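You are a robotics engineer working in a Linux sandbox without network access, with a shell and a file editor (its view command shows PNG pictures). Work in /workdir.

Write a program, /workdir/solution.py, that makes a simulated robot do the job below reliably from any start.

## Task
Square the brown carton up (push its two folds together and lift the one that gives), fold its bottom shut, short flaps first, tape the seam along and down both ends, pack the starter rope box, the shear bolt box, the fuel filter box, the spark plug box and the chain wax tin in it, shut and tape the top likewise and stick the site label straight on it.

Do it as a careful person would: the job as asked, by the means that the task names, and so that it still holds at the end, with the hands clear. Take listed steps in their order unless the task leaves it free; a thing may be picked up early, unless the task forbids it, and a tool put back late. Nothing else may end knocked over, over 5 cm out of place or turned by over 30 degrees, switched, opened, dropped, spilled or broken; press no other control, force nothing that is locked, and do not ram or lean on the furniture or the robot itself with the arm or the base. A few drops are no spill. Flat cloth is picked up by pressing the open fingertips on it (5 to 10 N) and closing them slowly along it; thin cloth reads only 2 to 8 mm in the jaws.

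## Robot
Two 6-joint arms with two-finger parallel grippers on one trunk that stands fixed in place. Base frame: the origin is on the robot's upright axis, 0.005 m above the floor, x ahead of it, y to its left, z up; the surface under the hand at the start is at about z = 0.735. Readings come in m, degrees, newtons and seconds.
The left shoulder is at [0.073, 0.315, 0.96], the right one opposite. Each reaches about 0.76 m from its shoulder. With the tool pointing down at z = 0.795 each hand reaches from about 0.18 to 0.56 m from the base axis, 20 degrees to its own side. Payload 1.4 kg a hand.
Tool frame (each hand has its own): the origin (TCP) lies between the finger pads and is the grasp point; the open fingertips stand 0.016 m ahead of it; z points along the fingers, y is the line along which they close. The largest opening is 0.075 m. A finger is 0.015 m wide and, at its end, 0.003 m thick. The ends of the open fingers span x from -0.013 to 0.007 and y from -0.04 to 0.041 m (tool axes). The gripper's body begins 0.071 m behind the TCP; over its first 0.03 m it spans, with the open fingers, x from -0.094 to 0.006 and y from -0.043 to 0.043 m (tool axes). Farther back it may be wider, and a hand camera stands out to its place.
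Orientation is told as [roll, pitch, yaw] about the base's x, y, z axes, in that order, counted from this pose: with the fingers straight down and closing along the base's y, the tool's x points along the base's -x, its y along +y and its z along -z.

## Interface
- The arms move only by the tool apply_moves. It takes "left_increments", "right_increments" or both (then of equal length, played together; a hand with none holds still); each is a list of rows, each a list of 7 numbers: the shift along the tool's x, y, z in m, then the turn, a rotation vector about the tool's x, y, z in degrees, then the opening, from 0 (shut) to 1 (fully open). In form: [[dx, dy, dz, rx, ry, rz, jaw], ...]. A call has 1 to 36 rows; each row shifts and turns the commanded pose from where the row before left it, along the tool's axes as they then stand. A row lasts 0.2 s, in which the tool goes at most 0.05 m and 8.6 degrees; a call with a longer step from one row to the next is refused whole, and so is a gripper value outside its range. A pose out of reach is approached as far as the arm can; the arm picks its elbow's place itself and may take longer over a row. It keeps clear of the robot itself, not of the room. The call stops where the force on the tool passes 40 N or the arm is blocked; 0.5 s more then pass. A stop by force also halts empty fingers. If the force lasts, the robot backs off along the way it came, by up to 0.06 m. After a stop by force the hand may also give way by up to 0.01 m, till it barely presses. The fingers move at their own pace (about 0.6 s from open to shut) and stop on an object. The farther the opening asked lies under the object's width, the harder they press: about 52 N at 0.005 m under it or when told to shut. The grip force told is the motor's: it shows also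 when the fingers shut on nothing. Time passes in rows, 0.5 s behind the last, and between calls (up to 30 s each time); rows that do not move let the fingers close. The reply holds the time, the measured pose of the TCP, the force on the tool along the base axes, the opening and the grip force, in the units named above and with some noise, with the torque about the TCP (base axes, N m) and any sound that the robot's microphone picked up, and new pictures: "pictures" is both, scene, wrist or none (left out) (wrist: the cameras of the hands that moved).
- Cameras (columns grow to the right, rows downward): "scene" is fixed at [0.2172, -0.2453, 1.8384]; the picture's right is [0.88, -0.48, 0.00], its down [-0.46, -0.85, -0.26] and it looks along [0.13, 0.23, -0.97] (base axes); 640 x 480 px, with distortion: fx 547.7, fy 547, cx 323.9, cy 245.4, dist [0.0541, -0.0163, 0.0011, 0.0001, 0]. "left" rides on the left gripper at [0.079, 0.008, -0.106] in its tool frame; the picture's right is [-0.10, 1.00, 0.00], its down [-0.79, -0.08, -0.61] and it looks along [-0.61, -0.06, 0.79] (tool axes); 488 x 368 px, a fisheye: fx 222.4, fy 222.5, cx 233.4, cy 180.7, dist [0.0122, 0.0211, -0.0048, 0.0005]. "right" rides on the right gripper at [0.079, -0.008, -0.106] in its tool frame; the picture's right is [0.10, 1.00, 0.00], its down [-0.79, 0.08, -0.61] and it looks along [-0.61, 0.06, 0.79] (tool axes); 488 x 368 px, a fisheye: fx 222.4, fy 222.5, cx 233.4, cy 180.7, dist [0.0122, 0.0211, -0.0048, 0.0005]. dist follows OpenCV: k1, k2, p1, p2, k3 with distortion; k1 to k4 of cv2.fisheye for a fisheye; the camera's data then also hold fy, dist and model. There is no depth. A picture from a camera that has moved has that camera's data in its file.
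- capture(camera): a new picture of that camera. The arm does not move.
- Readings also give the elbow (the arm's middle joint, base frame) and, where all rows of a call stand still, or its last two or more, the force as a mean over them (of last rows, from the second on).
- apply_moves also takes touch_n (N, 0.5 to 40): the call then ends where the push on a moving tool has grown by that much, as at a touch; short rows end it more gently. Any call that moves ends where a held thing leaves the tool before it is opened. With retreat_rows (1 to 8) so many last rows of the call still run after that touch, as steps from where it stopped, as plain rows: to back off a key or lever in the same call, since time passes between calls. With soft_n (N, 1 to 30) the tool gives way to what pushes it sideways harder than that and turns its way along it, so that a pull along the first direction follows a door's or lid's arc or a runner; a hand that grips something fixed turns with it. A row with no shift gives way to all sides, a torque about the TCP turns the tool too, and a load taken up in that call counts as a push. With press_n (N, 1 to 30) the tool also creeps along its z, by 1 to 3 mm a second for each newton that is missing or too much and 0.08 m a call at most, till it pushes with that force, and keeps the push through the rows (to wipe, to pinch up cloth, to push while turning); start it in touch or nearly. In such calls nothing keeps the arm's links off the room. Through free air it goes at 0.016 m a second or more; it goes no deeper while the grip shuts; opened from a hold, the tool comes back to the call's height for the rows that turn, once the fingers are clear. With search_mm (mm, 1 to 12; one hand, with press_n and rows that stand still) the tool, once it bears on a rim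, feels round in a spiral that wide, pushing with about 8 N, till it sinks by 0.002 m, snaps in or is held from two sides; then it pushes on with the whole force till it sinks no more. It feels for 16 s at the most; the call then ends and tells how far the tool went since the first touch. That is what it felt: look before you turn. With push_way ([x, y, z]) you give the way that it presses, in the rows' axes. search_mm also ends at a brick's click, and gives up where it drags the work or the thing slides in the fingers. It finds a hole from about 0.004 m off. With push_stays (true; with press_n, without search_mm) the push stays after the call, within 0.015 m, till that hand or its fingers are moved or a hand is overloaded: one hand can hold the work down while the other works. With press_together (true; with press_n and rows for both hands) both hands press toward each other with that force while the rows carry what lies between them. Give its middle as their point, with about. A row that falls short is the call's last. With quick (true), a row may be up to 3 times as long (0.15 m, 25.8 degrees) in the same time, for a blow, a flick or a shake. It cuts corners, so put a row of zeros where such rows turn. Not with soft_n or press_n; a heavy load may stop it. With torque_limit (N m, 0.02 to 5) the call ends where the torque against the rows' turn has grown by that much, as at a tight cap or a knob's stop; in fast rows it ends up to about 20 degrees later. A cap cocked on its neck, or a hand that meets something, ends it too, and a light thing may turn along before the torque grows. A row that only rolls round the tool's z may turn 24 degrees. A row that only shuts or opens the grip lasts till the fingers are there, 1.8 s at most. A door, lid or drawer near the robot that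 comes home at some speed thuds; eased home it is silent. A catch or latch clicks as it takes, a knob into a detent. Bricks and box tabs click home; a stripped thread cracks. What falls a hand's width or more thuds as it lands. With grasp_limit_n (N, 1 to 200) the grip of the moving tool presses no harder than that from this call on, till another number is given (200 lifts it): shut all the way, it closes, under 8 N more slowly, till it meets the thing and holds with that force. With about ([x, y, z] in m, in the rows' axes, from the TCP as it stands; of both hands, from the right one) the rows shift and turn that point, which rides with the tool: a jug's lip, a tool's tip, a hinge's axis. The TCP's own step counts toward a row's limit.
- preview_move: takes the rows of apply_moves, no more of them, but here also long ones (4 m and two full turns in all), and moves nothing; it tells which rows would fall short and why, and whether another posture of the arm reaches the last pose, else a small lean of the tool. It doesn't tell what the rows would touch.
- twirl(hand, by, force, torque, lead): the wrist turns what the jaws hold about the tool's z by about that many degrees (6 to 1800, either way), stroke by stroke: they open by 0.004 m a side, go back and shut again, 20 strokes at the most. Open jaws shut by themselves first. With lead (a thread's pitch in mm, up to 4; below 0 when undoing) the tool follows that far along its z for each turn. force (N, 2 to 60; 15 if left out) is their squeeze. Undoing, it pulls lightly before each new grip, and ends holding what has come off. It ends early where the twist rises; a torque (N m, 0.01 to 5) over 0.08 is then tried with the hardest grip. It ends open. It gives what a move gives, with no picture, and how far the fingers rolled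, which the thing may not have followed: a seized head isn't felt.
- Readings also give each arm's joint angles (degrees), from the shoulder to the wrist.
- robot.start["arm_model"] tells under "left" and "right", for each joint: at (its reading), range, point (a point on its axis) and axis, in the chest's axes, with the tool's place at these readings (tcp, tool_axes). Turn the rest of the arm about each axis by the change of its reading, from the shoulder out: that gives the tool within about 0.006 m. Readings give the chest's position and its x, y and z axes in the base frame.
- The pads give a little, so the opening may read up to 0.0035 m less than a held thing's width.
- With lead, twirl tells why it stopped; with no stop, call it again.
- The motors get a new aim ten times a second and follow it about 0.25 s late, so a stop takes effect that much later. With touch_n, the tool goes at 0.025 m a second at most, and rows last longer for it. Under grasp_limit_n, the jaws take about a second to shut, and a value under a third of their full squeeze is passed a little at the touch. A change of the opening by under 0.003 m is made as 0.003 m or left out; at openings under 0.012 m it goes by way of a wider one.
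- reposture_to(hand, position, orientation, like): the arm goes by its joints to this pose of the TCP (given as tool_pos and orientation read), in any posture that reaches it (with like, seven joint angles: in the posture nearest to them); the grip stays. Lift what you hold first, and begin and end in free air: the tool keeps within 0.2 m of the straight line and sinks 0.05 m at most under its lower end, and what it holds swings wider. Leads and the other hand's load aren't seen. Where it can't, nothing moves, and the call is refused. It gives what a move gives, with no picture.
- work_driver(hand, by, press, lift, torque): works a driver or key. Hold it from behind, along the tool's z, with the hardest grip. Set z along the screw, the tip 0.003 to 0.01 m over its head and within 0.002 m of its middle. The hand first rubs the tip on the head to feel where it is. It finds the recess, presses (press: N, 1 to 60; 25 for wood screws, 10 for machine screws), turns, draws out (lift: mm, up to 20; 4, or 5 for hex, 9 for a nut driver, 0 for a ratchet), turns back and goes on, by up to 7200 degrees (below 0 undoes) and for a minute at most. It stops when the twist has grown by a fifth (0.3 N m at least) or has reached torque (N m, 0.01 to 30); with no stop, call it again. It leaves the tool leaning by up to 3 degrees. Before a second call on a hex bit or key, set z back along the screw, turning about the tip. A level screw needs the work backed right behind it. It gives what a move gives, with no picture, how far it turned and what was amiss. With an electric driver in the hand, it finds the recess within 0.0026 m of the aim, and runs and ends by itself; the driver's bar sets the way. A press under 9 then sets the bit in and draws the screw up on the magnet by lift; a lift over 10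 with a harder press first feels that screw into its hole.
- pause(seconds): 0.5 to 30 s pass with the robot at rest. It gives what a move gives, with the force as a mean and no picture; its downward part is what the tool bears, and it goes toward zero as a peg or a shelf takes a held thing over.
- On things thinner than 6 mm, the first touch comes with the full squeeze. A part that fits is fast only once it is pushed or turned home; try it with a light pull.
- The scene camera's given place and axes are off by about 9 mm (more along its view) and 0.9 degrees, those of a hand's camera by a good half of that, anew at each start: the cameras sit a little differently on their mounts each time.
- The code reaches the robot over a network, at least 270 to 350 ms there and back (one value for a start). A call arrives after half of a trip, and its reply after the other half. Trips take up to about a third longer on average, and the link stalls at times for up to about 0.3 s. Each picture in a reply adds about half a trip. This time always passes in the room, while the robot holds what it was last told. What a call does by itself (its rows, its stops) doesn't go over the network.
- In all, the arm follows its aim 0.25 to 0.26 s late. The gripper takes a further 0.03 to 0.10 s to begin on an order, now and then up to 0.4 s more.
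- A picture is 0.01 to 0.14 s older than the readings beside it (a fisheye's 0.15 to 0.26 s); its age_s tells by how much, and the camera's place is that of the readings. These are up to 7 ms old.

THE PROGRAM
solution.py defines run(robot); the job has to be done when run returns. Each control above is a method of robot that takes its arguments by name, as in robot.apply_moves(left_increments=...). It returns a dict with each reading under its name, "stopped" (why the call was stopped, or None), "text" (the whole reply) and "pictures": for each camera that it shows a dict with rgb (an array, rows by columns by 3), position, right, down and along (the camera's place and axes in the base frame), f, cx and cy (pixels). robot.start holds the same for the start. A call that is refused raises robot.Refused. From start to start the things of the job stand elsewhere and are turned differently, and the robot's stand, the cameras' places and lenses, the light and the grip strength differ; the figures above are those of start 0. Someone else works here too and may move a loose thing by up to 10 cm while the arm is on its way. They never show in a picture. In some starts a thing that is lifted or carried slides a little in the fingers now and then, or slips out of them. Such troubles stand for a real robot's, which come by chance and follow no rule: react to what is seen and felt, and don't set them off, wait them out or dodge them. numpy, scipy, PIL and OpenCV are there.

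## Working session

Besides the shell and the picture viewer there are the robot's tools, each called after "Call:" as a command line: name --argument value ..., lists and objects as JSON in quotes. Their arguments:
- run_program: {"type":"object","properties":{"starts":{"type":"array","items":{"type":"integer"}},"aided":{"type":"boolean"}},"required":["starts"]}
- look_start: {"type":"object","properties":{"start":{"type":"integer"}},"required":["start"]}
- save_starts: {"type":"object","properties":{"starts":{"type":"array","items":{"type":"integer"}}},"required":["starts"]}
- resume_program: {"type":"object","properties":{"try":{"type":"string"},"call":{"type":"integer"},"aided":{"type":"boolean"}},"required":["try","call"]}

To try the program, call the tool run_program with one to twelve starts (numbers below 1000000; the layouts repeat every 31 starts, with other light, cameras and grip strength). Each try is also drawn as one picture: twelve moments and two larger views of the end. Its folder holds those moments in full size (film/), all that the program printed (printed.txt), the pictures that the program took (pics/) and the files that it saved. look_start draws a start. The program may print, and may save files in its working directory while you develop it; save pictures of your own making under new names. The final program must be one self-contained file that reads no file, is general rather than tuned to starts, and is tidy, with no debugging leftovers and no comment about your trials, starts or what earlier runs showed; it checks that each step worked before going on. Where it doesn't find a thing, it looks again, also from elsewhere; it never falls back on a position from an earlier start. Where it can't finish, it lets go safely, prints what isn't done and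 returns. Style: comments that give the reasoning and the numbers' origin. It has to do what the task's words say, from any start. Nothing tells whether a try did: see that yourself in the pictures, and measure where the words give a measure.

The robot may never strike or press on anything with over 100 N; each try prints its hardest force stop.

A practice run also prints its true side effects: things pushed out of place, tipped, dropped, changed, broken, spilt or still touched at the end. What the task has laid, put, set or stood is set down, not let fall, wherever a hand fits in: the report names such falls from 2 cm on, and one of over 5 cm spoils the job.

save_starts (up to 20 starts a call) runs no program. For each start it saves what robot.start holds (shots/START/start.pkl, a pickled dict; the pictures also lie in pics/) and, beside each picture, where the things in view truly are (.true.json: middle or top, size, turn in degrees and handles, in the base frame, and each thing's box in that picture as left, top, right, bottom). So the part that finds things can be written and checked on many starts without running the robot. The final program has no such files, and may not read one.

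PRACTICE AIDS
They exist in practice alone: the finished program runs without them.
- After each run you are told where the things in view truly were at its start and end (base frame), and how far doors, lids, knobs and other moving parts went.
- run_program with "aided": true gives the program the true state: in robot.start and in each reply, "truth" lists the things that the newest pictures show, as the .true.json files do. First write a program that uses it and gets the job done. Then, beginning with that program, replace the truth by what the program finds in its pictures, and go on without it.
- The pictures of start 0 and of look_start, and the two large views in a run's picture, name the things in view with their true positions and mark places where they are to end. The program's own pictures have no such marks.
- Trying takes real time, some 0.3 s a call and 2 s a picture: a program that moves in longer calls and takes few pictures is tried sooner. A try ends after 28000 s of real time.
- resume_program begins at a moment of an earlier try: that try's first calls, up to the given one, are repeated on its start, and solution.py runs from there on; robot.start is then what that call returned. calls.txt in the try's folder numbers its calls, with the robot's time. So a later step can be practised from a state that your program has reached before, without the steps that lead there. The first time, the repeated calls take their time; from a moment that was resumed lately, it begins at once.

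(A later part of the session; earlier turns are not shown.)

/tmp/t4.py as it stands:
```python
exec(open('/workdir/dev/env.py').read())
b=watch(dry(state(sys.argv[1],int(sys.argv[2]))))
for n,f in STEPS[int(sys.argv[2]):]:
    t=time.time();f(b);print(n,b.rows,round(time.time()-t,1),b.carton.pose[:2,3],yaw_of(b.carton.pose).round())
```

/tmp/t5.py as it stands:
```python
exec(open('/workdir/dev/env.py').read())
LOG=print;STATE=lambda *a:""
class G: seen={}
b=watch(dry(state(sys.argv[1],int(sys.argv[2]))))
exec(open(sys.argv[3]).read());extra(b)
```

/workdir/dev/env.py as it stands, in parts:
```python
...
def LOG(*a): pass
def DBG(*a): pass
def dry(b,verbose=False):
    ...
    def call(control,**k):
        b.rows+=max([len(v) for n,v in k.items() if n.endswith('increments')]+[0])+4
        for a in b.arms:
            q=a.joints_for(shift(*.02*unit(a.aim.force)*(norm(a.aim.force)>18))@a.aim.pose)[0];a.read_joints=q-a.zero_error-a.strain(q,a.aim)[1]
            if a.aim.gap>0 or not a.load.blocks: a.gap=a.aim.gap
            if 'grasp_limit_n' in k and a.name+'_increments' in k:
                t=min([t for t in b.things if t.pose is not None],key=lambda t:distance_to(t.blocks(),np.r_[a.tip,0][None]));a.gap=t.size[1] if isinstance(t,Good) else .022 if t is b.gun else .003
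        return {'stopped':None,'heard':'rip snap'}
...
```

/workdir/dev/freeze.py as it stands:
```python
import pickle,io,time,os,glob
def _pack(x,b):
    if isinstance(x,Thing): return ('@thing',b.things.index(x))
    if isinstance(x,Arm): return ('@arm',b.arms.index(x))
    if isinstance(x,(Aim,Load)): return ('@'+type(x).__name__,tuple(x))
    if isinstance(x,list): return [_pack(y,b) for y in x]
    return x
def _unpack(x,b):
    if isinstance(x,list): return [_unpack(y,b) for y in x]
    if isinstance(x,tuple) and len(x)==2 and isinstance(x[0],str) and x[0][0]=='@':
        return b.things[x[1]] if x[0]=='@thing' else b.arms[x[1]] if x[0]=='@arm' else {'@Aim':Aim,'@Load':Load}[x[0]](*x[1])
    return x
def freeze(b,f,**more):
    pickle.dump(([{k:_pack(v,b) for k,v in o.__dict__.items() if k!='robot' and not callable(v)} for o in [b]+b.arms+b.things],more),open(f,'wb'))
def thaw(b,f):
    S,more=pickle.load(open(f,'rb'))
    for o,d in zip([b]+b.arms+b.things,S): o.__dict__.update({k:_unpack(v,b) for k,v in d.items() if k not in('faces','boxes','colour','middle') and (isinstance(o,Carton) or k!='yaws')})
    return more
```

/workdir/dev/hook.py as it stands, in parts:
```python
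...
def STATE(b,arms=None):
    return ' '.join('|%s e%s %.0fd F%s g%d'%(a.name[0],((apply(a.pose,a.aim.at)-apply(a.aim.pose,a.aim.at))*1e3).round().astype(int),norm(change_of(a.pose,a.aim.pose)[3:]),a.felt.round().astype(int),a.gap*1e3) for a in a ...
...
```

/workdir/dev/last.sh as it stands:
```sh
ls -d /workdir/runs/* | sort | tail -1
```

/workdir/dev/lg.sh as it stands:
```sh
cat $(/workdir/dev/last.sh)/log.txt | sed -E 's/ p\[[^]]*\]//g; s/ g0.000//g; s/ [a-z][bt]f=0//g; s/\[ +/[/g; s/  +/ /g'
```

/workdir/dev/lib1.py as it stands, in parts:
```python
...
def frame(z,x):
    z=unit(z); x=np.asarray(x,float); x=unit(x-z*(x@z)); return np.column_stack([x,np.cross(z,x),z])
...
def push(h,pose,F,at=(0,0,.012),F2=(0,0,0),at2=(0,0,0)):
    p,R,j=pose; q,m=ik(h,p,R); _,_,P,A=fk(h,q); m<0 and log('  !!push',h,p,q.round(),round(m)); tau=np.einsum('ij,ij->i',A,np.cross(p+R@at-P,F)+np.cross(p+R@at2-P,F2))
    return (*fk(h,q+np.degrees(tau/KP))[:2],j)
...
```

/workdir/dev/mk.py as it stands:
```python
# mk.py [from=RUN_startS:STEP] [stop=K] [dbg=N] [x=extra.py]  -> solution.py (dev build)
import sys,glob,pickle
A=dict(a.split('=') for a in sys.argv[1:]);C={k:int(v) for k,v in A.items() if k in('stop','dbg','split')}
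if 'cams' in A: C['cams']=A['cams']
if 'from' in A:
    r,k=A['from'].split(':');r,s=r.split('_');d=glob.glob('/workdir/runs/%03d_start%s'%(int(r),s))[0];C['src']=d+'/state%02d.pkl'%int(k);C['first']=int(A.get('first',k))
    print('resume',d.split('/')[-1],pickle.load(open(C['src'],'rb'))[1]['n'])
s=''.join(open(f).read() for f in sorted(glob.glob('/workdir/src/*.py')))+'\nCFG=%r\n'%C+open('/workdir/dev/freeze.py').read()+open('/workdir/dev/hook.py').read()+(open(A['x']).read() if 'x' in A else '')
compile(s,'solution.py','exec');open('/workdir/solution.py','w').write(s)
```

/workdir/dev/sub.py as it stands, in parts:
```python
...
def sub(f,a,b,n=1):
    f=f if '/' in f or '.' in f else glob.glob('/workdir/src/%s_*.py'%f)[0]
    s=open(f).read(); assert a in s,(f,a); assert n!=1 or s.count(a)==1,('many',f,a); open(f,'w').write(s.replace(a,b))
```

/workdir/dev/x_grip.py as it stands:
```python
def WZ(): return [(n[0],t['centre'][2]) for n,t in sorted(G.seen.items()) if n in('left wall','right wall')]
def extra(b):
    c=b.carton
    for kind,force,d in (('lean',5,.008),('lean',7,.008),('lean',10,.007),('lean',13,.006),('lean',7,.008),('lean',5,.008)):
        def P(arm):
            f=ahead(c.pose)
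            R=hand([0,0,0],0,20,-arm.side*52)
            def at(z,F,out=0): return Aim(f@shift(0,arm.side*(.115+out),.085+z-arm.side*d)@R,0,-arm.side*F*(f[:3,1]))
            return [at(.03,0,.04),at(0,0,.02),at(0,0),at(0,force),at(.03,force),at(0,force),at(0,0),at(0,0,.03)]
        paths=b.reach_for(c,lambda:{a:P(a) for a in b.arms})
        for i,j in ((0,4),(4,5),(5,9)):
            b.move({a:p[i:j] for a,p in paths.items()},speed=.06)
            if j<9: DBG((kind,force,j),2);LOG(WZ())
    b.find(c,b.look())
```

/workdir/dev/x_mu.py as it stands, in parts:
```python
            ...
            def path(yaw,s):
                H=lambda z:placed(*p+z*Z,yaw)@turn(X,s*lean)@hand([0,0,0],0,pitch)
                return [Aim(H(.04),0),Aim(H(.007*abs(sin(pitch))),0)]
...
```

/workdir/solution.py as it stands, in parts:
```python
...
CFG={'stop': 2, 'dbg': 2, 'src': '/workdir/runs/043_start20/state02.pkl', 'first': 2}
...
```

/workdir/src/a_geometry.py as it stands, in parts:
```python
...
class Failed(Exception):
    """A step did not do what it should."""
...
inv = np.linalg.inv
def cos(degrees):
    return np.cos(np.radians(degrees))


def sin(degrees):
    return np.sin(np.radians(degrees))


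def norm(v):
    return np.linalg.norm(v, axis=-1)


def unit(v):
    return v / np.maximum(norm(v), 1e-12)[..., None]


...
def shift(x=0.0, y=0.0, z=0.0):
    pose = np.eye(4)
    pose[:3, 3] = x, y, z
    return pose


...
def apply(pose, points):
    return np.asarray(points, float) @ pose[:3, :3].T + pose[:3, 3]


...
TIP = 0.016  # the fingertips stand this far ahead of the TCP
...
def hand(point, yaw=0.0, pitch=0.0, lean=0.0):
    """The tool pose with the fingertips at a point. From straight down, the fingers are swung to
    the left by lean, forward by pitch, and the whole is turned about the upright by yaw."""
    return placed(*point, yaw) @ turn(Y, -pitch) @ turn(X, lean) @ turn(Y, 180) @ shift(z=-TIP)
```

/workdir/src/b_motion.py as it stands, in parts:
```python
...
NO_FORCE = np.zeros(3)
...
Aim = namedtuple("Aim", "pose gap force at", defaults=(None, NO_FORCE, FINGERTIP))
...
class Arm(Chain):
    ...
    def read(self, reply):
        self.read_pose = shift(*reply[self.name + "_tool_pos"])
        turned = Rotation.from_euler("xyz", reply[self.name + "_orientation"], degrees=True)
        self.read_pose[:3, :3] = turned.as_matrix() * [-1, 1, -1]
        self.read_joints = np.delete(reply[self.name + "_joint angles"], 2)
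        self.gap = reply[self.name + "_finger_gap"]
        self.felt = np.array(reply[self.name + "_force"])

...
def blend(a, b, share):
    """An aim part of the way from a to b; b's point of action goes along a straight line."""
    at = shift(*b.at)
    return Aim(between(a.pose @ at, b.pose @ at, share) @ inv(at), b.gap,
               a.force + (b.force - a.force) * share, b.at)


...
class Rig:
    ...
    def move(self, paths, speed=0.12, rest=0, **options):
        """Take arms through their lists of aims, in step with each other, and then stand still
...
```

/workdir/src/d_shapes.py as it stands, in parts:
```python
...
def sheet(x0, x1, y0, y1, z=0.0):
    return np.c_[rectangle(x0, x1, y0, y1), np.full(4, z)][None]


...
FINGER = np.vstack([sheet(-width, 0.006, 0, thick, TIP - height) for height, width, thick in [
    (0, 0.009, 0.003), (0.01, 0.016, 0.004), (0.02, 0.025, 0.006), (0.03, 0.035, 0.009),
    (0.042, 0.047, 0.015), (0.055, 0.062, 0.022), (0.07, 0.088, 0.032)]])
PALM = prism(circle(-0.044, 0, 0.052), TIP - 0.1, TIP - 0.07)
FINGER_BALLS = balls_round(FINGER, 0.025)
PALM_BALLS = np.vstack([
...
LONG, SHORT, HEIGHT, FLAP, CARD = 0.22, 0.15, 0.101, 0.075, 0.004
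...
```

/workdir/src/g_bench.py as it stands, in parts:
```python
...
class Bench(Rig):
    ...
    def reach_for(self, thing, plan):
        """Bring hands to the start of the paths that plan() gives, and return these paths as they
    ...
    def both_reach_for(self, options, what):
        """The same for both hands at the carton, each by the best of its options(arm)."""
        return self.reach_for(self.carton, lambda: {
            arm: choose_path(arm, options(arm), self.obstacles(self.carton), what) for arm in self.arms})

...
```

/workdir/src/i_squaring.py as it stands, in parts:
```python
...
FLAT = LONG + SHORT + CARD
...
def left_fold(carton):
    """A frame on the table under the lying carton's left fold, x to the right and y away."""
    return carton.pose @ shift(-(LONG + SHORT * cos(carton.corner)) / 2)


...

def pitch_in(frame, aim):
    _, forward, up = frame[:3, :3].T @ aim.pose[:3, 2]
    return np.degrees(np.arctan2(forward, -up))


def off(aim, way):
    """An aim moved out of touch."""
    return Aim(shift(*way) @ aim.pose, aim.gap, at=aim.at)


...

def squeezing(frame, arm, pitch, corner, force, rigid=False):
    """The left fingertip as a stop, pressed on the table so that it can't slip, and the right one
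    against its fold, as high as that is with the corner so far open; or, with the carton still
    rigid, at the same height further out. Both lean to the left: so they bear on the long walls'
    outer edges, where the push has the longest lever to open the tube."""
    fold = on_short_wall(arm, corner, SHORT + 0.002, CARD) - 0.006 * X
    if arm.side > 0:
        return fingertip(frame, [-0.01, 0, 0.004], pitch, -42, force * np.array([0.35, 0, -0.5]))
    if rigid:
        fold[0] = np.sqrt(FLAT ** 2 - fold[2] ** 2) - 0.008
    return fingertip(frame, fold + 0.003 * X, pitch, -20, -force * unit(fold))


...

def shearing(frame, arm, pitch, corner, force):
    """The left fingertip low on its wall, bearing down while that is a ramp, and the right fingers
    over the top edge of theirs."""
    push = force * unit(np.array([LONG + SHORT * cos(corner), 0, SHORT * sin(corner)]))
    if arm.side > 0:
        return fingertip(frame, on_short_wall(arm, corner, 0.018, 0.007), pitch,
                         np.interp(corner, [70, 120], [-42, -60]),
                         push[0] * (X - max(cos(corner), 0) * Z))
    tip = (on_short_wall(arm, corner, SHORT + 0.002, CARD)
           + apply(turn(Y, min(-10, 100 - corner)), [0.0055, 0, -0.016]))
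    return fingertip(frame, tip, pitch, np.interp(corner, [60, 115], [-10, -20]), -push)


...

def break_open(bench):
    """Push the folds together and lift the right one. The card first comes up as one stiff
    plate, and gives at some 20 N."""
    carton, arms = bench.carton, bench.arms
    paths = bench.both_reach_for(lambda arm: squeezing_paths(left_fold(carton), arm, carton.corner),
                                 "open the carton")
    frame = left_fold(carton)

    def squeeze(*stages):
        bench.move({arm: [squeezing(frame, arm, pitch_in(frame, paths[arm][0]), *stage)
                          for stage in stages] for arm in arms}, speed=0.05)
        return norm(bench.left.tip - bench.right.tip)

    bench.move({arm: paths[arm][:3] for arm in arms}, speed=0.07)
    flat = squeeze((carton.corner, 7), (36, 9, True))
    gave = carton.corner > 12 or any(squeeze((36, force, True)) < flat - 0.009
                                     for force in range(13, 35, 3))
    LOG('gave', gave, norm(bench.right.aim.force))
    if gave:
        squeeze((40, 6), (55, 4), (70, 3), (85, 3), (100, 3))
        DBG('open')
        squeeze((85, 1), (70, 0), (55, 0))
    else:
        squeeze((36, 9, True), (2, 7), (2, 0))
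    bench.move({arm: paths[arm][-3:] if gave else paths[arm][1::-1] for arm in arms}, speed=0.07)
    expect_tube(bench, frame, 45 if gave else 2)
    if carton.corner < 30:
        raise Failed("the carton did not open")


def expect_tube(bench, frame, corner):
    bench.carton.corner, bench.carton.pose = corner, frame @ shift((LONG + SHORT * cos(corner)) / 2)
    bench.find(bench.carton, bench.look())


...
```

Call:
resume_program --try "043_start20" --call 31 --aided true

```text
start 20: the program ran to its end; ended at 126 s after 21 calls; force stops 0; side effects: sp carton is still touched; picture: runs/058_start20/film.png
truly, at the start (base frame, m): brown carton middle [0.407, -0.016, 0.738], turned -91.0 degrees; starter rope box middle [0.445, 0.27, 0.748], turned 92.0 degrees; brown carton inside top [0.363, -0.015, 0.815], turned -91.0 degrees; shear bolt box middle [0.314, 0.344, 0.751], turned -160.0 degrees; fuel filter box middle [0.381, 0.162, 0.755], turned -12.0 degrees; spark plug box middle [0.392, 0.389, 0.749], turned 100.0 degrees; chain wax tin middle [0.289, -0.526, 0.754], turned -5.0 degrees; site label middle [0.517, 0.196, 0.811], turned -91.0 degrees; brown carton back bottom flap middle [0.315, -0.164, 0.747], turned to 0.0 degrees (shut 90.0, open 0.0); brown carton front bottom flap middle [0.319, -0.014, 0.738], turned to 0.0 degrees (shut 90.0, open 0.0); brown carton back wall middle [0.404, -0.166, 0.747], turned to 178.0 degrees (shut 90.0, open 0.0); brown carton left bottom flap middle [0.323, 0.021, 0.744], turned to 0.0 degrees (shut 90.0, open 0.0); brown carton left wall middle [0.408, 0.019, 0.744], turned to 2.0 degrees (shut 90.0, open 0.0); brown carton back top flap middle [0.493, -0.168, 0.747], turned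 to 0.0 degrees (shut 90.0, open 0.0); brown carton front top flap middle [0.496, -0.018, 0.738], turned to 0.0 degrees (shut 90.0, open 0.0); brown carton left top flap middle [0.493, 0.017, 0.744], turned to 0.0 degrees (shut 90.0, open 0.0)
truly, at the end (base frame, m): brown carton middle [0.394, 0.001, 0.738], turned -92.0 degrees; starter rope box middle [0.445, 0.27, 0.748], turned 92.0 degrees; brown carton inside top [0.35, 0.003, 0.815], turned -92.0 degrees; shear bolt box middle [0.314, 0.344, 0.751], turned -160.0 degrees; fuel filter box middle [0.496, 0.388, 0.755], turned 12.0 degrees; spark plug box middle [0.392, 0.389, 0.749], turned 100.0 degrees; chain wax tin middle [0.289, -0.526, 0.754], turned -5.0 degrees; site label middle [0.517, 0.196, 0.811], turned -91.0 degrees; brown carton left wall middle [0.395, 0.037, 0.745], turned to 2.0 degrees (shut 90.0, open 0.0); red tape gun middle [0.423, -0.385, 0.765], turned 5.0 degrees; brown carton left bottom flap middle [0.311, 0.039, 0.745], turned to -0.0 degrees (shut 90.0, open 0.0); brown carton left top flap middle [0.48, 0.034, 0.745], turned to 0.0 degrees (shut 90.0, open 0.0); brown carton right wall middle [0.388, -0.184, 0.74], turned to 2.0 degrees (shut 90.0, open 0.0); brown carton right top flap middle [0.473, -0.186, 0.74], turned to -0.0 degrees (shut 90.0, open 0.0); brown carton front bottom flap middle [0.305, 0.004, 0.738], turned to 0.3 degrees (shut 90.0, open 0.0); brown carton front top flap middle [0.483, -0.002, 0.738], turned to 0.0 degrees (shut 90.0, open 0.0)
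truly, parts that move: brown carton back bottom flap turns from 90 (shut) to 0 (open) degrees: 0 at the start, 0 to 0 on the way, 0 at the end; brown carton front bottom flap turns from 90 (shut) to 0 (open) degrees: 0 at the start, 0 to 0.3 on the way, 0.3 at the end; brown carton back wall turns from 90 (shut) to 0 (open) degrees: 178 at the start, 167.4 to 178 on the way, 167.4 at the end; brown carton left bottom flap turns from 90 (shut) to 0 (open) degrees: 0 at the start, 0 to 0 on the way, -0 at the end; brown carton left wall turns from 90 (shut) to 0 (open) degrees: 2 at the start, 2 to 12.6 on the way, 2 at the end; brown carton back top flap turns from 90 (shut) to 0 (open) degrees: 0 at the start, 0 to 0 on the way, 0 at the end; brown carton front top flap turns from 90 (shut) to 0 (open) degrees: 0 at the start, 0 to 0 on the way, 0 at the end; brown carton left top flap turns from 90 (shut) to 0 (open) degrees: 0 at the start, 0 to 0 on the way, 0 at the end
```

```bash
cd /workdir && dev/lg.sh
```

```text
 fit #33 carton [0.394 -0.089] [-90 1 0 1 0 -2] m0.94 672 d[1 0 0] brown=[0.397, -0.015] -90
table [array([-5.7, -6.2, 1. ]), array([382.2, -4. , 2.7])]
z [377.5 -1.6 8.1]
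z [374.8 -1.1 8.3]
z [369.6 -4. 7.1]
z [367.3 -2.5 7.1]
z [362.6 -3.3 8.2]
3 [array([-5.8, -5.6, 1.5]), array([361.1, -4.2, 7.9])] |l e[-6 2 -3] 1d F[0 4 3] g0 |r e[-4 3 -2] 1d F[1 -2 -1] g0
6 [array([-6.1, -6. , 0.9]), array([360.7, -4.7, 7.5])] |l e[-6 2 -3] 1d F[0 3 6] g0 |r e[-5 3 -2] 1d F[0 -6 0] g0
6 [array([-6.1, -6. , 0.9]), array([359.5, -5. , 33.3])] |l e[-6 2 -3] 1d F[-1 4 5] g0 |r e[-5 4 -1] 1d F[1 -4 -2] g0
9 [array([-5.6, -6.8, 0.5]), array([359.3, -5.9, 32.6])] |l e[-7 2 -4] 1d F[-1 6 9] g0 |r e[-6 5 -2] 2d F[2 -9 0] g0
12 [array([-5.8, -6.8, 0.5]), array([357.9, -9.7, 31.3])] |l e[-7 2 -3] 1d F[0 5 9] g0 |r e[-10 6 -3] 2d F[-1 -12 2] g0
15 [array([-5.7, -6.1, 1. ]), array([357.6, -9.4, 31.4])] |l e[-6 2 -3] 1d F[1 6 11] g0 |r e[-9 6 -3] 2d F[-1 -14 2] g0
18 [array([-7. , -4.1, 1.4]), array([355.5, -10. , 32.4])] |l e[-4 3 -3] 1d F[-1 8 12] g0 |r e[-10 8 -2] 3d F[-2 -15 3] g0
21 [array([-11.7, 3. , 1.6]), array([349.1, -13.8, 34.3])] |l e[3 8 -2] 2d F[0 11 14] g0 |r e[-14 15 0] 4d F[-1 -18 3] g0
24 [array([-11.9, 2.7, 1.5]), array([348.9, -14.2, 33.8])] |l e[3 8 -2] 2d F[0 13 17] g0 |r e[-14 15 -1] 5d F[-1 -21 3] g0
27 [array([-12.1, 2.7, 1.2]), array([347.8, -14.8, 34.2])] |l e[3 8 -3] 2d F[0 14 19] g0 |r e[-15 16 -1] 5d F[0 -26 3] g0
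 > end #50 t=120 |l e[3 8 -3] 2d F[-1 14 19] g0 |r e[-15 16 -1] 5d F[-1 -24 3] g0 lw=12 brown=[0.394, 0.002] -92
 > rest #52 t=126 |l e[1 4 -2] 1d F[-1 0 -1] g0 |r e[-1 2 -2] 0d F[-2 1 1] g0 brown=[0.394, 0.001] -92
== END #52 t=126
```

```bash
cd /workdir && python3 dev/vw.py 58_20 50 50 lrs 520 1.3 && grep -A12 "== 2" runs/046_start6/log.txt | cut -c1-200; grep -B2 -A3 gave runs/04[45]*/log.txt | cut -c1-220
```

```text
== 2 square the carton up #38 t=0
  fit #40 carton  [ 0.331 -0.202] [-89   2   1   0   2   0] m0.95 1011 d[-2  1  0] bw=178 lw=2 rw=2 in=[0.294, -0.128, 0.825] -89.0
gave True 28
  > 3/5 #50 t=131 |l e[-2  3 -2] 1d F[-1  1  1] g0 |r e[-2  3 -1] 1d F[-1 -2 -1] g0 bw=111 fbf=1 lbf=-1 lw=68 rw=68
  > 5/5 #52 t=135 |l e[-2  3 -2] 1d F[-1  1  0] g0 |r e[-1  5 -3] 1d F[-1 -4 -1] g0 bw=78 fbf=1 lbf=-1 lw=101 rw=101
  > open #53 t=137 |l e[-2  3 -2] 1d F[0 1 0] g0 |r e[-1  5 -3] 1d F[-2 -2 -1] g0 bw=78 fbf=1 lbf=-1 lw=101 rw=101
  fit #56 carton  [ 0.336 -0.171] [-92  45   0   0   3   1] m0.84 1189 d[ 4  9 -3] bw=135 fbf=1 lbf=-1 lw=45 rw=45 in=[0.302, -0.118, 0.825] -92.0
  fit #58 carton  [ 0.338 -0.17 ] [-92  44   0  -1   3   0] m0.91 1073 d[3 0 0] bw=135 lbf=-1 lw=45 rw=45 in=[0.302, -0.118, 0.825] -92.0
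  > 3/18 #60 t=152 |l e[1 0 0] 0d F[-2  1  1] g0 |r e[-4  0 -2] 1d F[ 0 -2  1] g0 bw=135 fbf=1 lbf=-1 lw=45 rw=45 in=[0.302, -0.118, 0.825] -92.0
  > 6/18 #62 t=156 |l e[ 4 -3  6] 1d F[-1  4  1] g0 |r e[ 0  4 -1] 1d F[ 0 -2  1] g0 bw=108 fbf=1 ftf=1 lbf=-1 lw=71 rw=71
  > 9/18 #64 t=159 |l e[3 1 0] 0d F[-1  3  2] g0 |r e[-2  5 -4] 2d F[-2 -3 -1] g0 bw=68 lbf=-1 lw=111 rw=111
  > 12/18 #66 t=163 |l e[ 9 10 -7] 4d F[2 6 1] g0 |r e[ -6 -27  17] 7d F[-3 -7 11] g0 bw=45 fbf=1 lbf=-1 lw=135 rw=135 in=[0.299, -0.212, 0.828] -96.0
  > 15/18 #68 t=168 |l e[0 0 0] 0d F[-1  1 -1] g0 |r e[-1  0 -1] 0d F[2 1 0] g0 bw=85 fbf=1 lbf=-1 lw=95 rw=95
runs/045_start6/log.txt-  fit #40 carton  [ 0.332 -0.203] [-89   2   1   0   2   0] m0.94 984 d[-2  0  0] bw=178 lw=2 rw=2 in=[0.294, -0.128, 0.825] -89.0
runs/045_start6/log.txt-  > raised #43 t=120 |l e[-3  2 -2] 0d F[-1  6  8] g0 |r e[-1  4 -1] 1d F[  0 -11   0] g0 bw=178 lw=2 rw=2 in=[0.296, -0.098, 0.847] -90.0
runs/045_start6/log.txt:gave True 22
runs/045_start6/log.txt-  > open #48 t=126 |l e[ 3  7 -2] 1d F[ 0 13 16] g0 |r e[-22  19 -12] 7d F[ -1 -20   8] g0 bw=148 lw=31 rw=31 in=[0.292, -0.11, 0.825] -94.0
runs/045_start6/log.txt-  > 70 #50 t=132 |l e[ 2  6 -2] 2d F[-1  4  3] g0 |r e[-3  2 -1] 1d F[ 0 -4 -2] g0 bw=114 lw=66 rw=66
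runs/045_start6/log.txt-  fit #53 carton  [ 0.333 -0.186] [-90  23   0  -1   4   0] m0.86 1020 d[ 1  2 -1] bw=158 lw=22 rw=22 in=[0.297, -0.117, 0.825] -90.0
```

View /workdir/v/a.png

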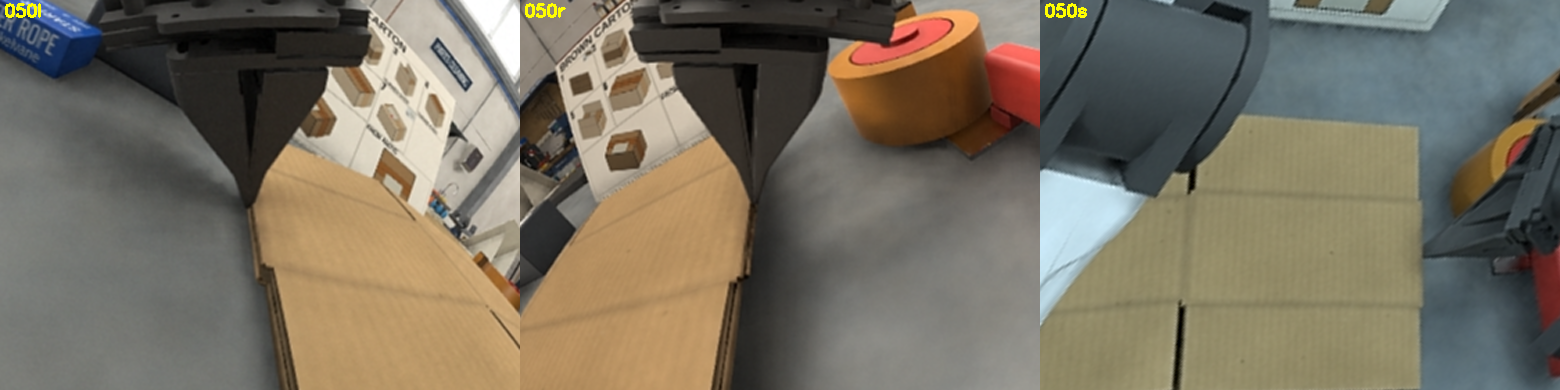

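```bash
cd /workdir && cat > dev/x_poke.py <<'E'
CORNERS=sheet(-.009,.006,-.003,.003,TIP)[0]
def poke(frame,arm,point,yaw,pitch,lean,force=NO_FORCE):
    R=hand([0,0,0],90+yaw*arm.side,pitch,-arm.side*lean);c=CORNERS[(apply(R,CORNERS)@[arm.side,-.01,0]).argmax()]
    return Aim(frame@shift(*point-apply(R,c))@R,0,frame[:3,:3]@force,c)
VARIANTS=[((15,20,42),(0,20,0)),((15,20,42),(0,20,-20)),((0,20,42),(0,20,-10)),((15,20,42),(0,20,20)),((15,35,42),(0,20,-10)),((15,20,25),(0,20,-10)),((15,20,42),(0,20,-10))]
def extra(b):
  c=b.carton;L,R=b.arms;CFG['cams']='wrist'
  for V in VARIANTS:
    def at(arm,out,z,F=NO_FORCE): return poke(left_fold(c),arm,np.array([-.002-out if arm is L else FLAT-.002+out,0,z]),*V[arm is R],F)
    def W(): return [(apply(inv(left_fold(c))@a.pose,a.aim.at)*1e3).round(1) for a in b.arms]
    b.reach_for(c,lambda:{a:[at(a,.01,.08)] for a in b.arms});LOG(V)
    b.move({L:[at(L,.002,.004),at(L,.002,.004,-4*Z)],R:[at(R,.012,.004),at(R,-.008,.004)]},speed=.06);z=.004
    for F,up in ((6,0),(6,.025),(9,.025),(12,.025),(15,.025),(18,.025),(21,.025),(24,.025),(27,.025)):
        b.move({L:[at(L,.002,.004,F*np.array([.35,0,-.5])-2*Z)],R:[at(R,-.008,z+up,-F*unit(X+up/.37*Z))]},speed=.03,pictures='wrist' if F>6 else 'none')
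        a=max([t['now'] if n!='back wall' else 180-t['now'] for n,t in G.seen.items() if 'wall' in n]+[0])
        if a>6: break
    LOG('  ',F,a,W(),STATE(b))
    b.move({L:[at(L,.002,.004,-5*Z+2*X)]*2+[at(L,.002,.004),at(L,.002,.03)],R:[at(R,-.008,z+up,-6*X),at(R,-.008,z,-6*X),at(R,0,z),at(R,.02,z+.02)]},speed=.04)
E
python3 /tmp/t5.py 43_20 2 dev/x_poke.py | tail -1;  python3 dev/mk.py from=43_20:2 stop=2 dbg=2 x=dev/x_poke.py
```

```text
resume 043_start20 31Traceback (most recent call last):
  File "/tmp/t5.py", line 5, in <module>
    exec(open(sys.argv[3]).read());extra(b)
                                   ~~~~~^^^
  File "<string>", line 7, in extra
NameError: name 'CFG' is not defined
```

Call:
resume_program --try "043_start20" --call 31 --aided true

```text
start 20: the program ran to its end; ended at 268 s after 89 calls; force stops 0; side effects: none; picture: runs/059_start20/film.png
truly, at the start (base frame, m): brown carton middle [0.407, -0.016, 0.738], turned -91.0 degrees; starter rope box middle [0.445, 0.27, 0.748], turned 92.0 degrees; brown carton inside top [0.363, -0.015, 0.815], turned -91.0 degrees; shear bolt box middle [0.314, 0.344, 0.751], turned -160.0 degrees; fuel filter box middle [0.381, 0.162, 0.755], turned -12.0 degrees; spark plug box middle [0.392, 0.389, 0.749], turned 100.0 degrees; chain wax tin middle [0.289, -0.526, 0.754], turned -5.0 degrees; site label middle [0.517, 0.196, 0.811], turned -91.0 degrees; brown carton back bottom flap middle [0.315, -0.164, 0.747], turned to 0.0 degrees (shut 90.0, open 0.0); brown carton front bottom flap middle [0.319, -0.014, 0.738], turned to 0.0 degrees (shut 90.0, open 0.0); brown carton back wall middle [0.404, -0.166, 0.747], turned to 178.0 degrees (shut 90.0, open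 0.0); brown carton left bottom flap middle [0.323, 0.021, 0.744], turned to 0.0 degrees (shut 90.0, open 0.0); brown carton left wall middle [0.408, 0.019, 0.744], turned to 2.0 degrees (shut 90.0, open 0.0); brown carton back top flap middle [0.493, -0.168, 0.747], turned to 0.0 degrees (shut 90.0, open 0.0); brown carton front top flap middle [0.496, -0.018, 0.738], turned to 0.0 degrees (shut 90.0, open 0.0); brown carton left top flap middle [0.493, 0.017, 0.744], turned to 0.0 degrees (shut 90.0, open 0.0)
truly, at the end (base frame, m): brown carton middle [0.403, 0.041, 0.738], turned -98.0 degrees; starter rope box middle [0.445, 0.27, 0.748], turned 92.0 degrees; brown carton inside top [0.358, 0.047, 0.815], turned -98.0 degrees; shear bolt box middle [0.314, 0.344, 0.751], turned -160.0 degrees; fuel filter box middle [0.496, 0.388, 0.755], turned 12.0 degrees; spark plug box middle [0.392, 0.389, 0.749], turned 100.0 degrees; chain wax tin middle [0.289, -0.526, 0.754], turned -5.0 degrees; site label middle [0.518, 0.196, 0.811], turned -91.0 degrees; brown carton left wall middle [0.408, 0.076, 0.744], turned to 2.0 degrees (shut 90.0, open 0.0); brown carton right wall middle [0.377, -0.142, 0.741], turned to 2.0 degrees (shut 90.0, open 0.0); brown carton left bottom flap middle [0.323, 0.088, 0.744], turned to 0.2 degrees (shut 90.0, open 0.0); brown carton left top flap middle [0.492, 0.064, 0.744], turned to 0.4 degrees (shut 90.0, open 0.0); label feeder middle [0.544, 0.196, 0.774], turned -91.0 degrees; brown carton back wall middle [0.382, -0.107, 0.747], turned to 178.0 degrees (shut 90.0, open 0.0); brown carton right bottom flap middle [0.293, -0.13, 0.741], turned to 0.1 degrees (shut 90.0, open 0.0); red tape gun middle [0.423, -0.385, 0.765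], turned 5.0 degrees
truly, parts that move: brown carton back bottom flap turns from 90 (shut) to 0 (open) degrees: 0 at the start, 0 to 0.3 on the way, 0.2 at the end; brown carton front bottom flap turns from 90 (shut) to 0 (open) degrees: 0 at the start, 0 to 0 on the way, 0 at the end; brown carton back wall turns from 90 (shut) to 0 (open) degrees: 178 at the start, 166.4 to 178 on the way, 178 at the end; brown carton left bottom flap turns from 90 (shut) to 0 (open) degrees: 0 at the start, 0 to 0.2 on the way, 0.2 at the end; brown carton left wall turns from 90 (shut) to 0 (open) degrees: 2 at the start, 2 to 13.6 on the way, 2 at the end; brown carton back top flap turns from 90 (shut) to 0 (open) degrees: 0 at the start, 0 to 0.2 on the way, 0.2 at the end; brown carton front top flap turns from 90 (shut) to 0 (open) degrees: 0 at the start, 0 to 0.1 on the way, 0.1 at the end; brown carton left top flap turns from 90 (shut) to 0 (open) degrees: 0 at the start, -0.6 to 0.4 on the way, 0.4 at the end
```

```bash
cd /workdir && dev/lg.sh | grep -v fit
```

```text
((15, 20, 42), (0, 20, 0))
 24 13.6 [array([-9. , -3.7, 1.4]), array([353. , 7.4, 32.9])] |l e[-4 5 -3] 1d F[1 11 18] g0 |r e[7 11 4] 3d F[-1 -21 0] g0
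((15, 20, 42), (0, 20, -20))
 27 2 [array([-2.6, 1.1, 8.2]), array([213.6, 27.1, 47.7])] |l e[1 -1 4] 3d F[-4 9 19] g0 |r e[32 149 19] 34d F[0 2 -2] g0
((0, 20, 42), (0, 20, -10))
 27 2 [array([-3.5, 0.9, 18.5]), array([221.8, 11.8, 57.2])] |l e[1 -1 14] 3d F[-11 13 29] g0 |r e[16 142 28] 32d F[0 0 -3] g0
((15, 20, 42), (0, 20, 20))
 27 2.1 [array([-6.3, -2.3, 7.8]), array([344.3, -18.8, 25.5])] |l e[-2 2 4] 2d F[-6 13 26] g0 |r e[-18 20 -4] 6d F[-1 -22 1] g0
((15, 35, 42), (0, 20, -10))
 18 12.1 [array([-4.7, -3.6, 1. ]), array([361.5, 2.5, 29.8])] |l e[-4 1 -3] 1d F[0 7 11] g0 |r e[3 2 1] 1d F[0 -16 1] g0
((15, 20, 25), (0, 20, -10))
 27 2 [array([-5.3, -5.4, 0.1]), array([363.4, -17.3, 24.9])] |l e[-5 2 -4] 1d F[2 10 16] g0 |r e[-17 2 -4] 3d F[-4 -26 2] g0
((15, 20, 42), (0, 20, -10))
 27 2 [array([-3. , -0.3, 15.1]), array([363. , -39.2, 22.7])] |l e[0 -1 11] 3d F[-13 12 30] g0 |r e[-39 5 -6] 8d F[-6 -25 1] g0
== END #120 t=268
```

```bash
cd /workdir && cat dev/sub.py && python3 - <<'E'
import sys;sys.path.insert(0,'dev')
from sub import sub
s=open('src/i_squaring.py').read()
a=s.index('def pitch_in');b=s.index('def off(');s=s[:a]+s[b:]
s=s.replace('''def off(aim, way):
    """An aim moved out of touch."""
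    return Aim(shift(*way) @ aim.pose, aim.gap, at=aim.at)
''','''def off(aim, way, force=NO_FORCE):
    """An aim moved some way; it pushes only if a force is given."""
    return Aim(shift(*way) @ aim.pose, aim.gap, force, aim.at)
''')
a=s.index('def squeezing(');b=s.index('def shearing(')
s=s[:a]+'''def diagonal(corner):
    """From the left fold's hinge to the right one's."""
    return np.array([LONG + SHORT * cos(corner), 0, SHORT * sin(corner)])


def squeezing_paths(frame, arm, corner):
    """On the flat carton a push has a lever of only 3 mm to open it, and none at all if it bears on
    the card's outer edges. So each hand is turned to poke its fold with one corner of the tips, at
    the height of the hinge."""
    for pitch, lean in itertools.product((20, 10, 30, 40), (44,) if arm.side > 0 else (24, 16)):
        pose = frame @ hand([0, 0, 0], 90 + 15 * arm.side, pitch, -arm.side * lean)
        point = np.array([0.006, -0.003 * arm.side, TIP])

        def at(angle, out, up=0.0):
            fold = (diagonal(angle) + out * X) * (arm.side < 0) + [-0.006, 0, CARD + up]
            return Aim(shift(*apply(frame, fold) - apply(pose, point)) @ pose, 0, at=point)
        yield abs(pitch - 20) / 1e4 + 0.002 * (lean < 20), [
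            at(corner, 0.02, 0.08), at(corner, 0.02), at(corner, 0), at(100, 0),
            at(42, 0), at(42, 0.02), at(42, 0.02, 0.07)]


'''+s[b:]
s=s.replace("push = force * unit(np.array([LONG + SHORT * cos(corner), 0, SHORT * sin(corner)]))","push = force * unit(diagonal(corner))")
a=s.index('def break_open(');b=s.index('def expect_tube(')
s=s[:a]+'''def break_open(bench, higher):
    """Push the folds together and lift the right one, which is poked so much higher than its hinge.
    The card first comes up as one stiff plate, and gives at 12 to 25 N."""
    carton, (left, right) = bench.carton, bench.arms
    paths = bench.both_reach_for(lambda arm: squeezing_paths(left_fold(carton), arm, carton.corner),
                                 "open the carton")
    frame, stop, (beside, poke) = left_fold(carton), paths[left][2], paths[right][1:3]

    def height(pose, points=poke.at):
        return apply(pose, points)[..., 2].min()

    # The fold is 8 mm thick, so the right hand takes its height from a touch of the table.
    down = -height(beside.pose, TIP_CORNERS) * Z
    bench.move({left: [stop, off(stop, 0 * Z, -3 * Z)],
                right: [off(beside, down), off(beside, down, -4 * Z)]}, speed=0.06)
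    up = height(right.pose, TIP_CORNERS) + higher
    wanted = height(poke.pose) + up
    for share in np.linspace(0.2, 1.1, 5):
        bench.move({right: [off(blend(beside, poke, share), up * Z)]}, speed=0.04)
        up += 0.4 * (wanted - height(right.pose))
        LOG('h', wanted, height(right.pose))

    def squeeze(*stages):
        """The left tip bears on the table, whose friction takes half the push."""
        way = frame[:3, :3]
        bench.move({left: [off(stop, 0 * Z, way @ [force / 2, 0, -force / 2 - 2]) for _, force in stages],
                    right: [off(poke, way @ (fold - diagonal(carton.corner)) + up * Z,
                                -force * way @ unit(fold)) for fold, force in stages]}, speed=0.05)
        return norm(left.tip - right.tip)

    lying = diagonal(carton.corner)
    raised = unit(diagonal(36)) * norm(lying)
    flat = squeeze((lying, 6), (raised, 8))
    gave = carton.corner > 8 or any(squeeze((raised, force)) < flat - 0.009 for force in range(12, 28, 3))
    LOG('gave', gave, norm(bench.right.aim.force), STATE(bench))
    if gave:
        squeeze(*((diagonal(angle), force) for angle, force in
                  [(40, 7), (55, 5), (70, 4), (85, 4), (100, 4), (85, 2), (70, 1), (55, 0)]))
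    else:
        squeeze((raised, 8), (lying, 6), (lying, 0))
    bench.move({arm: path[-3:] if gave else path[1::-1] for arm, path in paths.items()}, speed=0.07)
    expect_tube(bench, frame, 45 if gave else 2)


'''+s[b:]
s=s.replace('''    if carton.corner < 30:
        break_open(bench)
''','''    for higher in (-0.0007, -0.002, 0.0007):
        if carton.corner < 30:
            break_open(bench, higher)
    if carton.corner < 30:
        raise Failed("the carton did not open")
''')
open('src/i_squaring.py','w').write(s)
sub('d','FINGER_BALLS =','TIP_CORNERS = np.vstack([FINGER[0], FINGER[0] * [1, -1, 1]])\nFINGER_BALLS =')
E
sed -i 's/^def DBG(\*a): pass/def DBG(*a): pass\ndef STATE(*a): return ""\nCFG={}/' dev/env.py; sed -i 's/shift(\*.02\*unit(a.aim.force)/shift(*.02*unit(a.aim.force)/' dev/env.py; python3 /tmp/t4.py 43_20 2 2>&1 | grep -v '^  '; python3 dev/mk.py from=43_20:2 stop=3 dbg=2 x=dev/x_grip.py
```

```text
import glob
def sub(f,a,b,n=1):
    f=f if '/' in f or '.' in f else glob.glob('/workdir/src/%s_*.py'%f)[0]
    s=open(f).read(); assert a in s,(f,a); assert n!=1 or s.count(a)==1,('many',f,a); open(f,'w').write(s.replace(a,b))
square the carton up 221 0.7 [ 0.393 -0.109] -90.0
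Traceback (most recent call last):
Failed: there is no room to tip the carton
resume 043_start20 31
```

Call:
resume_program --try "043_start20" --call 31 --aided true

```text
start 20: the program ran to its end; ended at 207 s after 59 calls; force stops 0; side effects: none; picture: runs/060_start20/film.png
truly, at the start (base frame, m): brown carton middle [0.407, -0.016, 0.738], turned -91.0 degrees; starter rope box middle [0.445, 0.27, 0.748], turned 92.0 degrees; brown carton inside top [0.363, -0.015, 0.815], turned -91.0 degrees; shear bolt box middle [0.314, 0.344, 0.751], turned -160.0 degrees; fuel filter box middle [0.381, 0.162, 0.755], turned -12.0 degrees; spark plug box middle [0.392, 0.389, 0.749], turned 100.0 degrees; chain wax tin middle [0.289, -0.526, 0.754], turned -5.0 degrees; site label middle [0.517, 0.196, 0.811], turned -91.0 degrees; brown carton back bottom flap middle [0.315, -0.164, 0.747], turned to 0.0 degrees (shut 90.0, open 0.0); brown carton front bottom flap middle [0.319, -0.014, 0.738], turned to 0.0 degrees (shut 90.0, open 0.0); brown carton back wall middle [0.404, -0.166, 0.747], turned to 178.0 degrees (shut 90.0, open 0.0); brown carton left bottom flap middle [0.323, 0.021, 0.744], turned to 0.0 degrees (shut 90.0, open 0.0); brown carton left wall middle [0.408, 0.019, 0.744], turned to 2.0 degrees (shut 90.0, open 0.0); brown carton back top flap middle [0.493, -0.168, 0.747], turned to 0.0 degrees (shut 90.0, open 0.0); brown carton front top flap middle [0.496, -0.018, 0.738], turned to 0.0 degrees (shut 90.0, open 0.0); brown carton left top flap middle [0.493, 0.017, 0.744], turned to 0.0 degrees (shut 90.0, open 0.0)
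truly, at the end (base frame, m): brown carton middle [0.367, 0.002, 0.738], turned -88.0 degrees; starter rope box middle [0.445, 0.27, 0.748], turned 92.0 degrees; brown carton inside top [0.322, 0.001, 0.815], turned -88.0 degrees; shear bolt box middle [0.314, 0.344, 0.751], turned -160.0 degrees; fuel filter box middle [0.496, 0.388, 0.755], turned 12.0 degrees; spark plug box middle [0.392, 0.389, 0.749], turned 100.0 degrees; chain wax tin middle [0.289, -0.526, 0.754], turned -5.0 degrees; site label middle [0.517, 0.196, 0.811], turned -91.0 degrees; brown carton back bottom flap middle [0.284, -0.132, 0.815], turned to 0.0 degrees (shut 90.0, open 0.0); brown carton back wall middle [0.372, -0.128, 0.815], turned to 150.9 degrees (shut 90.0, open 0.0); brown carton left wall middle [0.365, 0.048, 0.778], turned to 29.1 degrees (shut 90.0, open 0.0); brown carton left bottom flap middle [0.28, 0.044, 0.778], turned to 0.0 degrees (shut 90.0, open 0.0); brown carton right bottom flap middle [0.289, -0.177, 0.775], turned to -0.1 degrees (shut 90.0, open 0.0); brown carton right wall middle [0.374, -0.174, 0.775], turned to 29.1 degrees (shut 90.0, open 0.0); brown carton back top flap middle [0.461, -0.125, 0.815], turned to 0.0 degrees (shut 90.0, open 0.0); brown carton left top flap middle [0.45, 0.051, 0.778], turned to 0.0 degrees (shut 90.0, open 0.0)
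truly, parts that move: brown carton back bottom flap turns from 90 (shut) to 0 (open) degrees: 0 at the start, 0 to 0 on the way, 0 at the end; brown carton front bottom flap turns from 90 (shut) to 0 (open) degrees: 0 at the start, 0 to 0.1 on the way, -0 at the end; brown carton back wall turns from 90 (shut) to 0 (open) degrees: 178 at the start, 113.9 to 178 on the way, 150.9 at the end; brown carton left bottom flap turns from 90 (shut) to 0 (open) degrees: 0 at the start, 0 to 0 on the way, 0 at the end; brown carton left wall turns from 90 (shut) to 0 (open) degrees: 2 at the start, 2 to 66.2 on the way, 29.1 at the end; brown carton back top flap turns from 90 (shut) to 0 (open) degrees: 0 at the start, 0 to 0 on the way, 0 at the end; brown carton front top flap turns from 90 (shut) to 0 (open) degrees: 0 at the start, 0 to 0.4 on the way, 0.4 at the end; brown carton left top flap turns from 90 (shut) to 0 (open) degrees: 0 at the start, 0 to 0 on the way, 0 at the end
FAIL the carton did not open
```

```bash
cd /workdir && dev/lg.sh
```

```text
== 2 square the carton up #31 t=0
 fit #33 carton [0.394 -0.089] [-90 1 0 1 0 -2] m0.90 694 d[1 0 0] brown=[0.397, -0.015] -90
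h 0.004773 0.005413
h 0.004773 0.0064
h 0.004773 0.004595
h 0.004773 0.003197
h 0.004773 0.003078
gave False 27 |l e[-5 0 -4] 1d F[2 13 15] g0 |r e[-8 4 -5] 2d F[0 -24 7] g0
 fit #49 carton [0.395 -0.081] [-91 1 0 1 0 -2] m0.85 643 d[0 8 -1] brown=[0.398, -0.008] -91
 fit #51 carton [0.392 -0.082] [-91 1 0 1 0 -2] m0.83 638 d[-3 0 0] brown=[0.398, -0.008] -91
h 0.002018 0.002132
h 0.002018 0.004797
h 0.002018 0.001699
h 0.002018 0.001182
h 0.002018 0.000913
gave False 27 |l e[-5 0 -3] 1d F[-1 15 18] g0 |r e[-6 4 -4] 1d F[0 -26 7] g0
 fit #67 carton [0.387 -0.074] [-92 1 0 1 1 -2] m0.92 647 d[-5 7 -2] brown=[0.398, 0.0] -93
 fit #69 carton [0.39 -0.073] [-92 1 0 1 1 -2] m0.90 662 d[3 1 0] brown=[0.398, 0.0] -93
h 0.006257 0.00516
h 0.006257 0.007647
h 0.006257 0.005721
h 0.006257 0.00493
h 0.006257 0.004386
gave True 27 |l e[-3 0 -3] 0d F[4 12 13] g0 |r e[-8 78 40] 21d F[1 -6 10] g0
 fit #86 carton NO [0.351 -0.063] [-93 57 -3 1 1 -2] m0.40 643 d[-40 -11 -1] lw=36 brown=[0.382, -0.031] -89
 fit #86 carton NO [0.503 -0.028] [-177 2 -3 3 0 -2] m0.28 919 d[113 23 -85] lw=36 brown=[0.382, -0.031] -89
 fit #89 carton [0.363 -0.061] [-87 30 0 1 2 -1] m0.92 1814 d[-27 -10 5] lw=29 brown=[0.367, 0.002] -88
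 FAILED #89 the carton did not open
square_up:1556 <- run:1790
 > fail #90 t=206 |l e[0 2 1] 0d F[0 0 -2] g0 |r e[0 1 0] 0d F[-2 -2 -2] g0 lw=29 brown=[0.367, 0.002] -88
```

```bash
cd /workdir && cat > dev/x_poke.py <<'E'
def poke(frame,arm,point,yaw,pitch,lean,force=NO_FORCE):
    R=hand([0,0,0],90+yaw*arm.side,pitch,-arm.side*lean);P=apply(R,TIP_CORNERS);k=(P@[arm.side,-.01,0]).argmax()
    return Aim(frame@shift(*point-np.r_[P[k,:2],P[:,2].min()])@R,0,frame[:3,:3]@force,TIP_CORNERS[k])
VARIANTS=[((15,20,44),(-12,20,24)),((15,20,44),(-12,27,24)),((15,20,44),(-12,35,24)),((15,20,56),(-12,27,24)),((-12,8,44),(-12,27,24)),((15,35,44),(-12,27,15)),((15,20,44),(-12,20,24))]
def extra(b):
  c=b.carton;L,R=b.arms;CFG['cams']='wrist'
  for V in VARIANTS:
    def at(arm,out,z,F=NO_FORCE): return poke(left_fold(c),arm,np.array([-out if arm is L else .37+out,0,z]),*V[arm is R],F)
    def W(): return [(apply(inv(left_fold(c))@a.pose,a.aim.at)*1e3).round(1)[::2] for a in b.arms]
    b.reach_for(c,lambda:{a:[at(a,.01,.08)] for a in b.arms});LOG(V)
    b.move({L:[at(L,.005,0),at(L,.005,0,-4*Z)],R:[at(R,.006,0),at(R,.006,0,-3*Z)]},speed=.06);w0=W();z=apply(R.pose,TIP_CORNERS)[:,2].min()
    b.move({R:[at(R,-.008,z,-1*Z-2*X)]},speed=.02);w1=W()
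    for F,up in ((6,0),(6,.025),(9,.025),(12,.025),(15,.025),(18,.025),(21,.025),(24,.025)):
        b.move({L:[at(L,.005,0,F*np.array([.5,0,-.5])-2*Z)],R:[at(R,-.008,z+up,-F*unit(X+up/.37*Z))]},speed=.03,pictures='wrist' if F>6 else 'none')
        if not up: LOG('  ',w0,w1[1],W()[1])
        a=max([t['now'] if n!='back wall' else 180-t['now'] for n,t in G.seen.items() if 'wall' in n]+[0])
        if a>6 or W()[1][0]<340: break
    LOG('  ',F,a,W())
    b.move({L:[at(L,.005,0,-5*Z+2*X)]*2+[at(L,.005,0),at(L,.005,.03)],R:[at(R,-.008,z+up,-6*X),at(R,-.008,.004,-6*X),at(R,0,.004),at(R,.02,.02)]},speed=.04)
E
python3 /tmp/t5.py 43_20 2 dev/x_poke.py | tail -1;  python3 dev/mk.py from=43_20:2 stop=2 dbg=2 x=dev/x_poke.py
```

```text
   24 0 [array([  8. , -11.3]), array([342. ,  31.1])]
resume 043_start20 31
```

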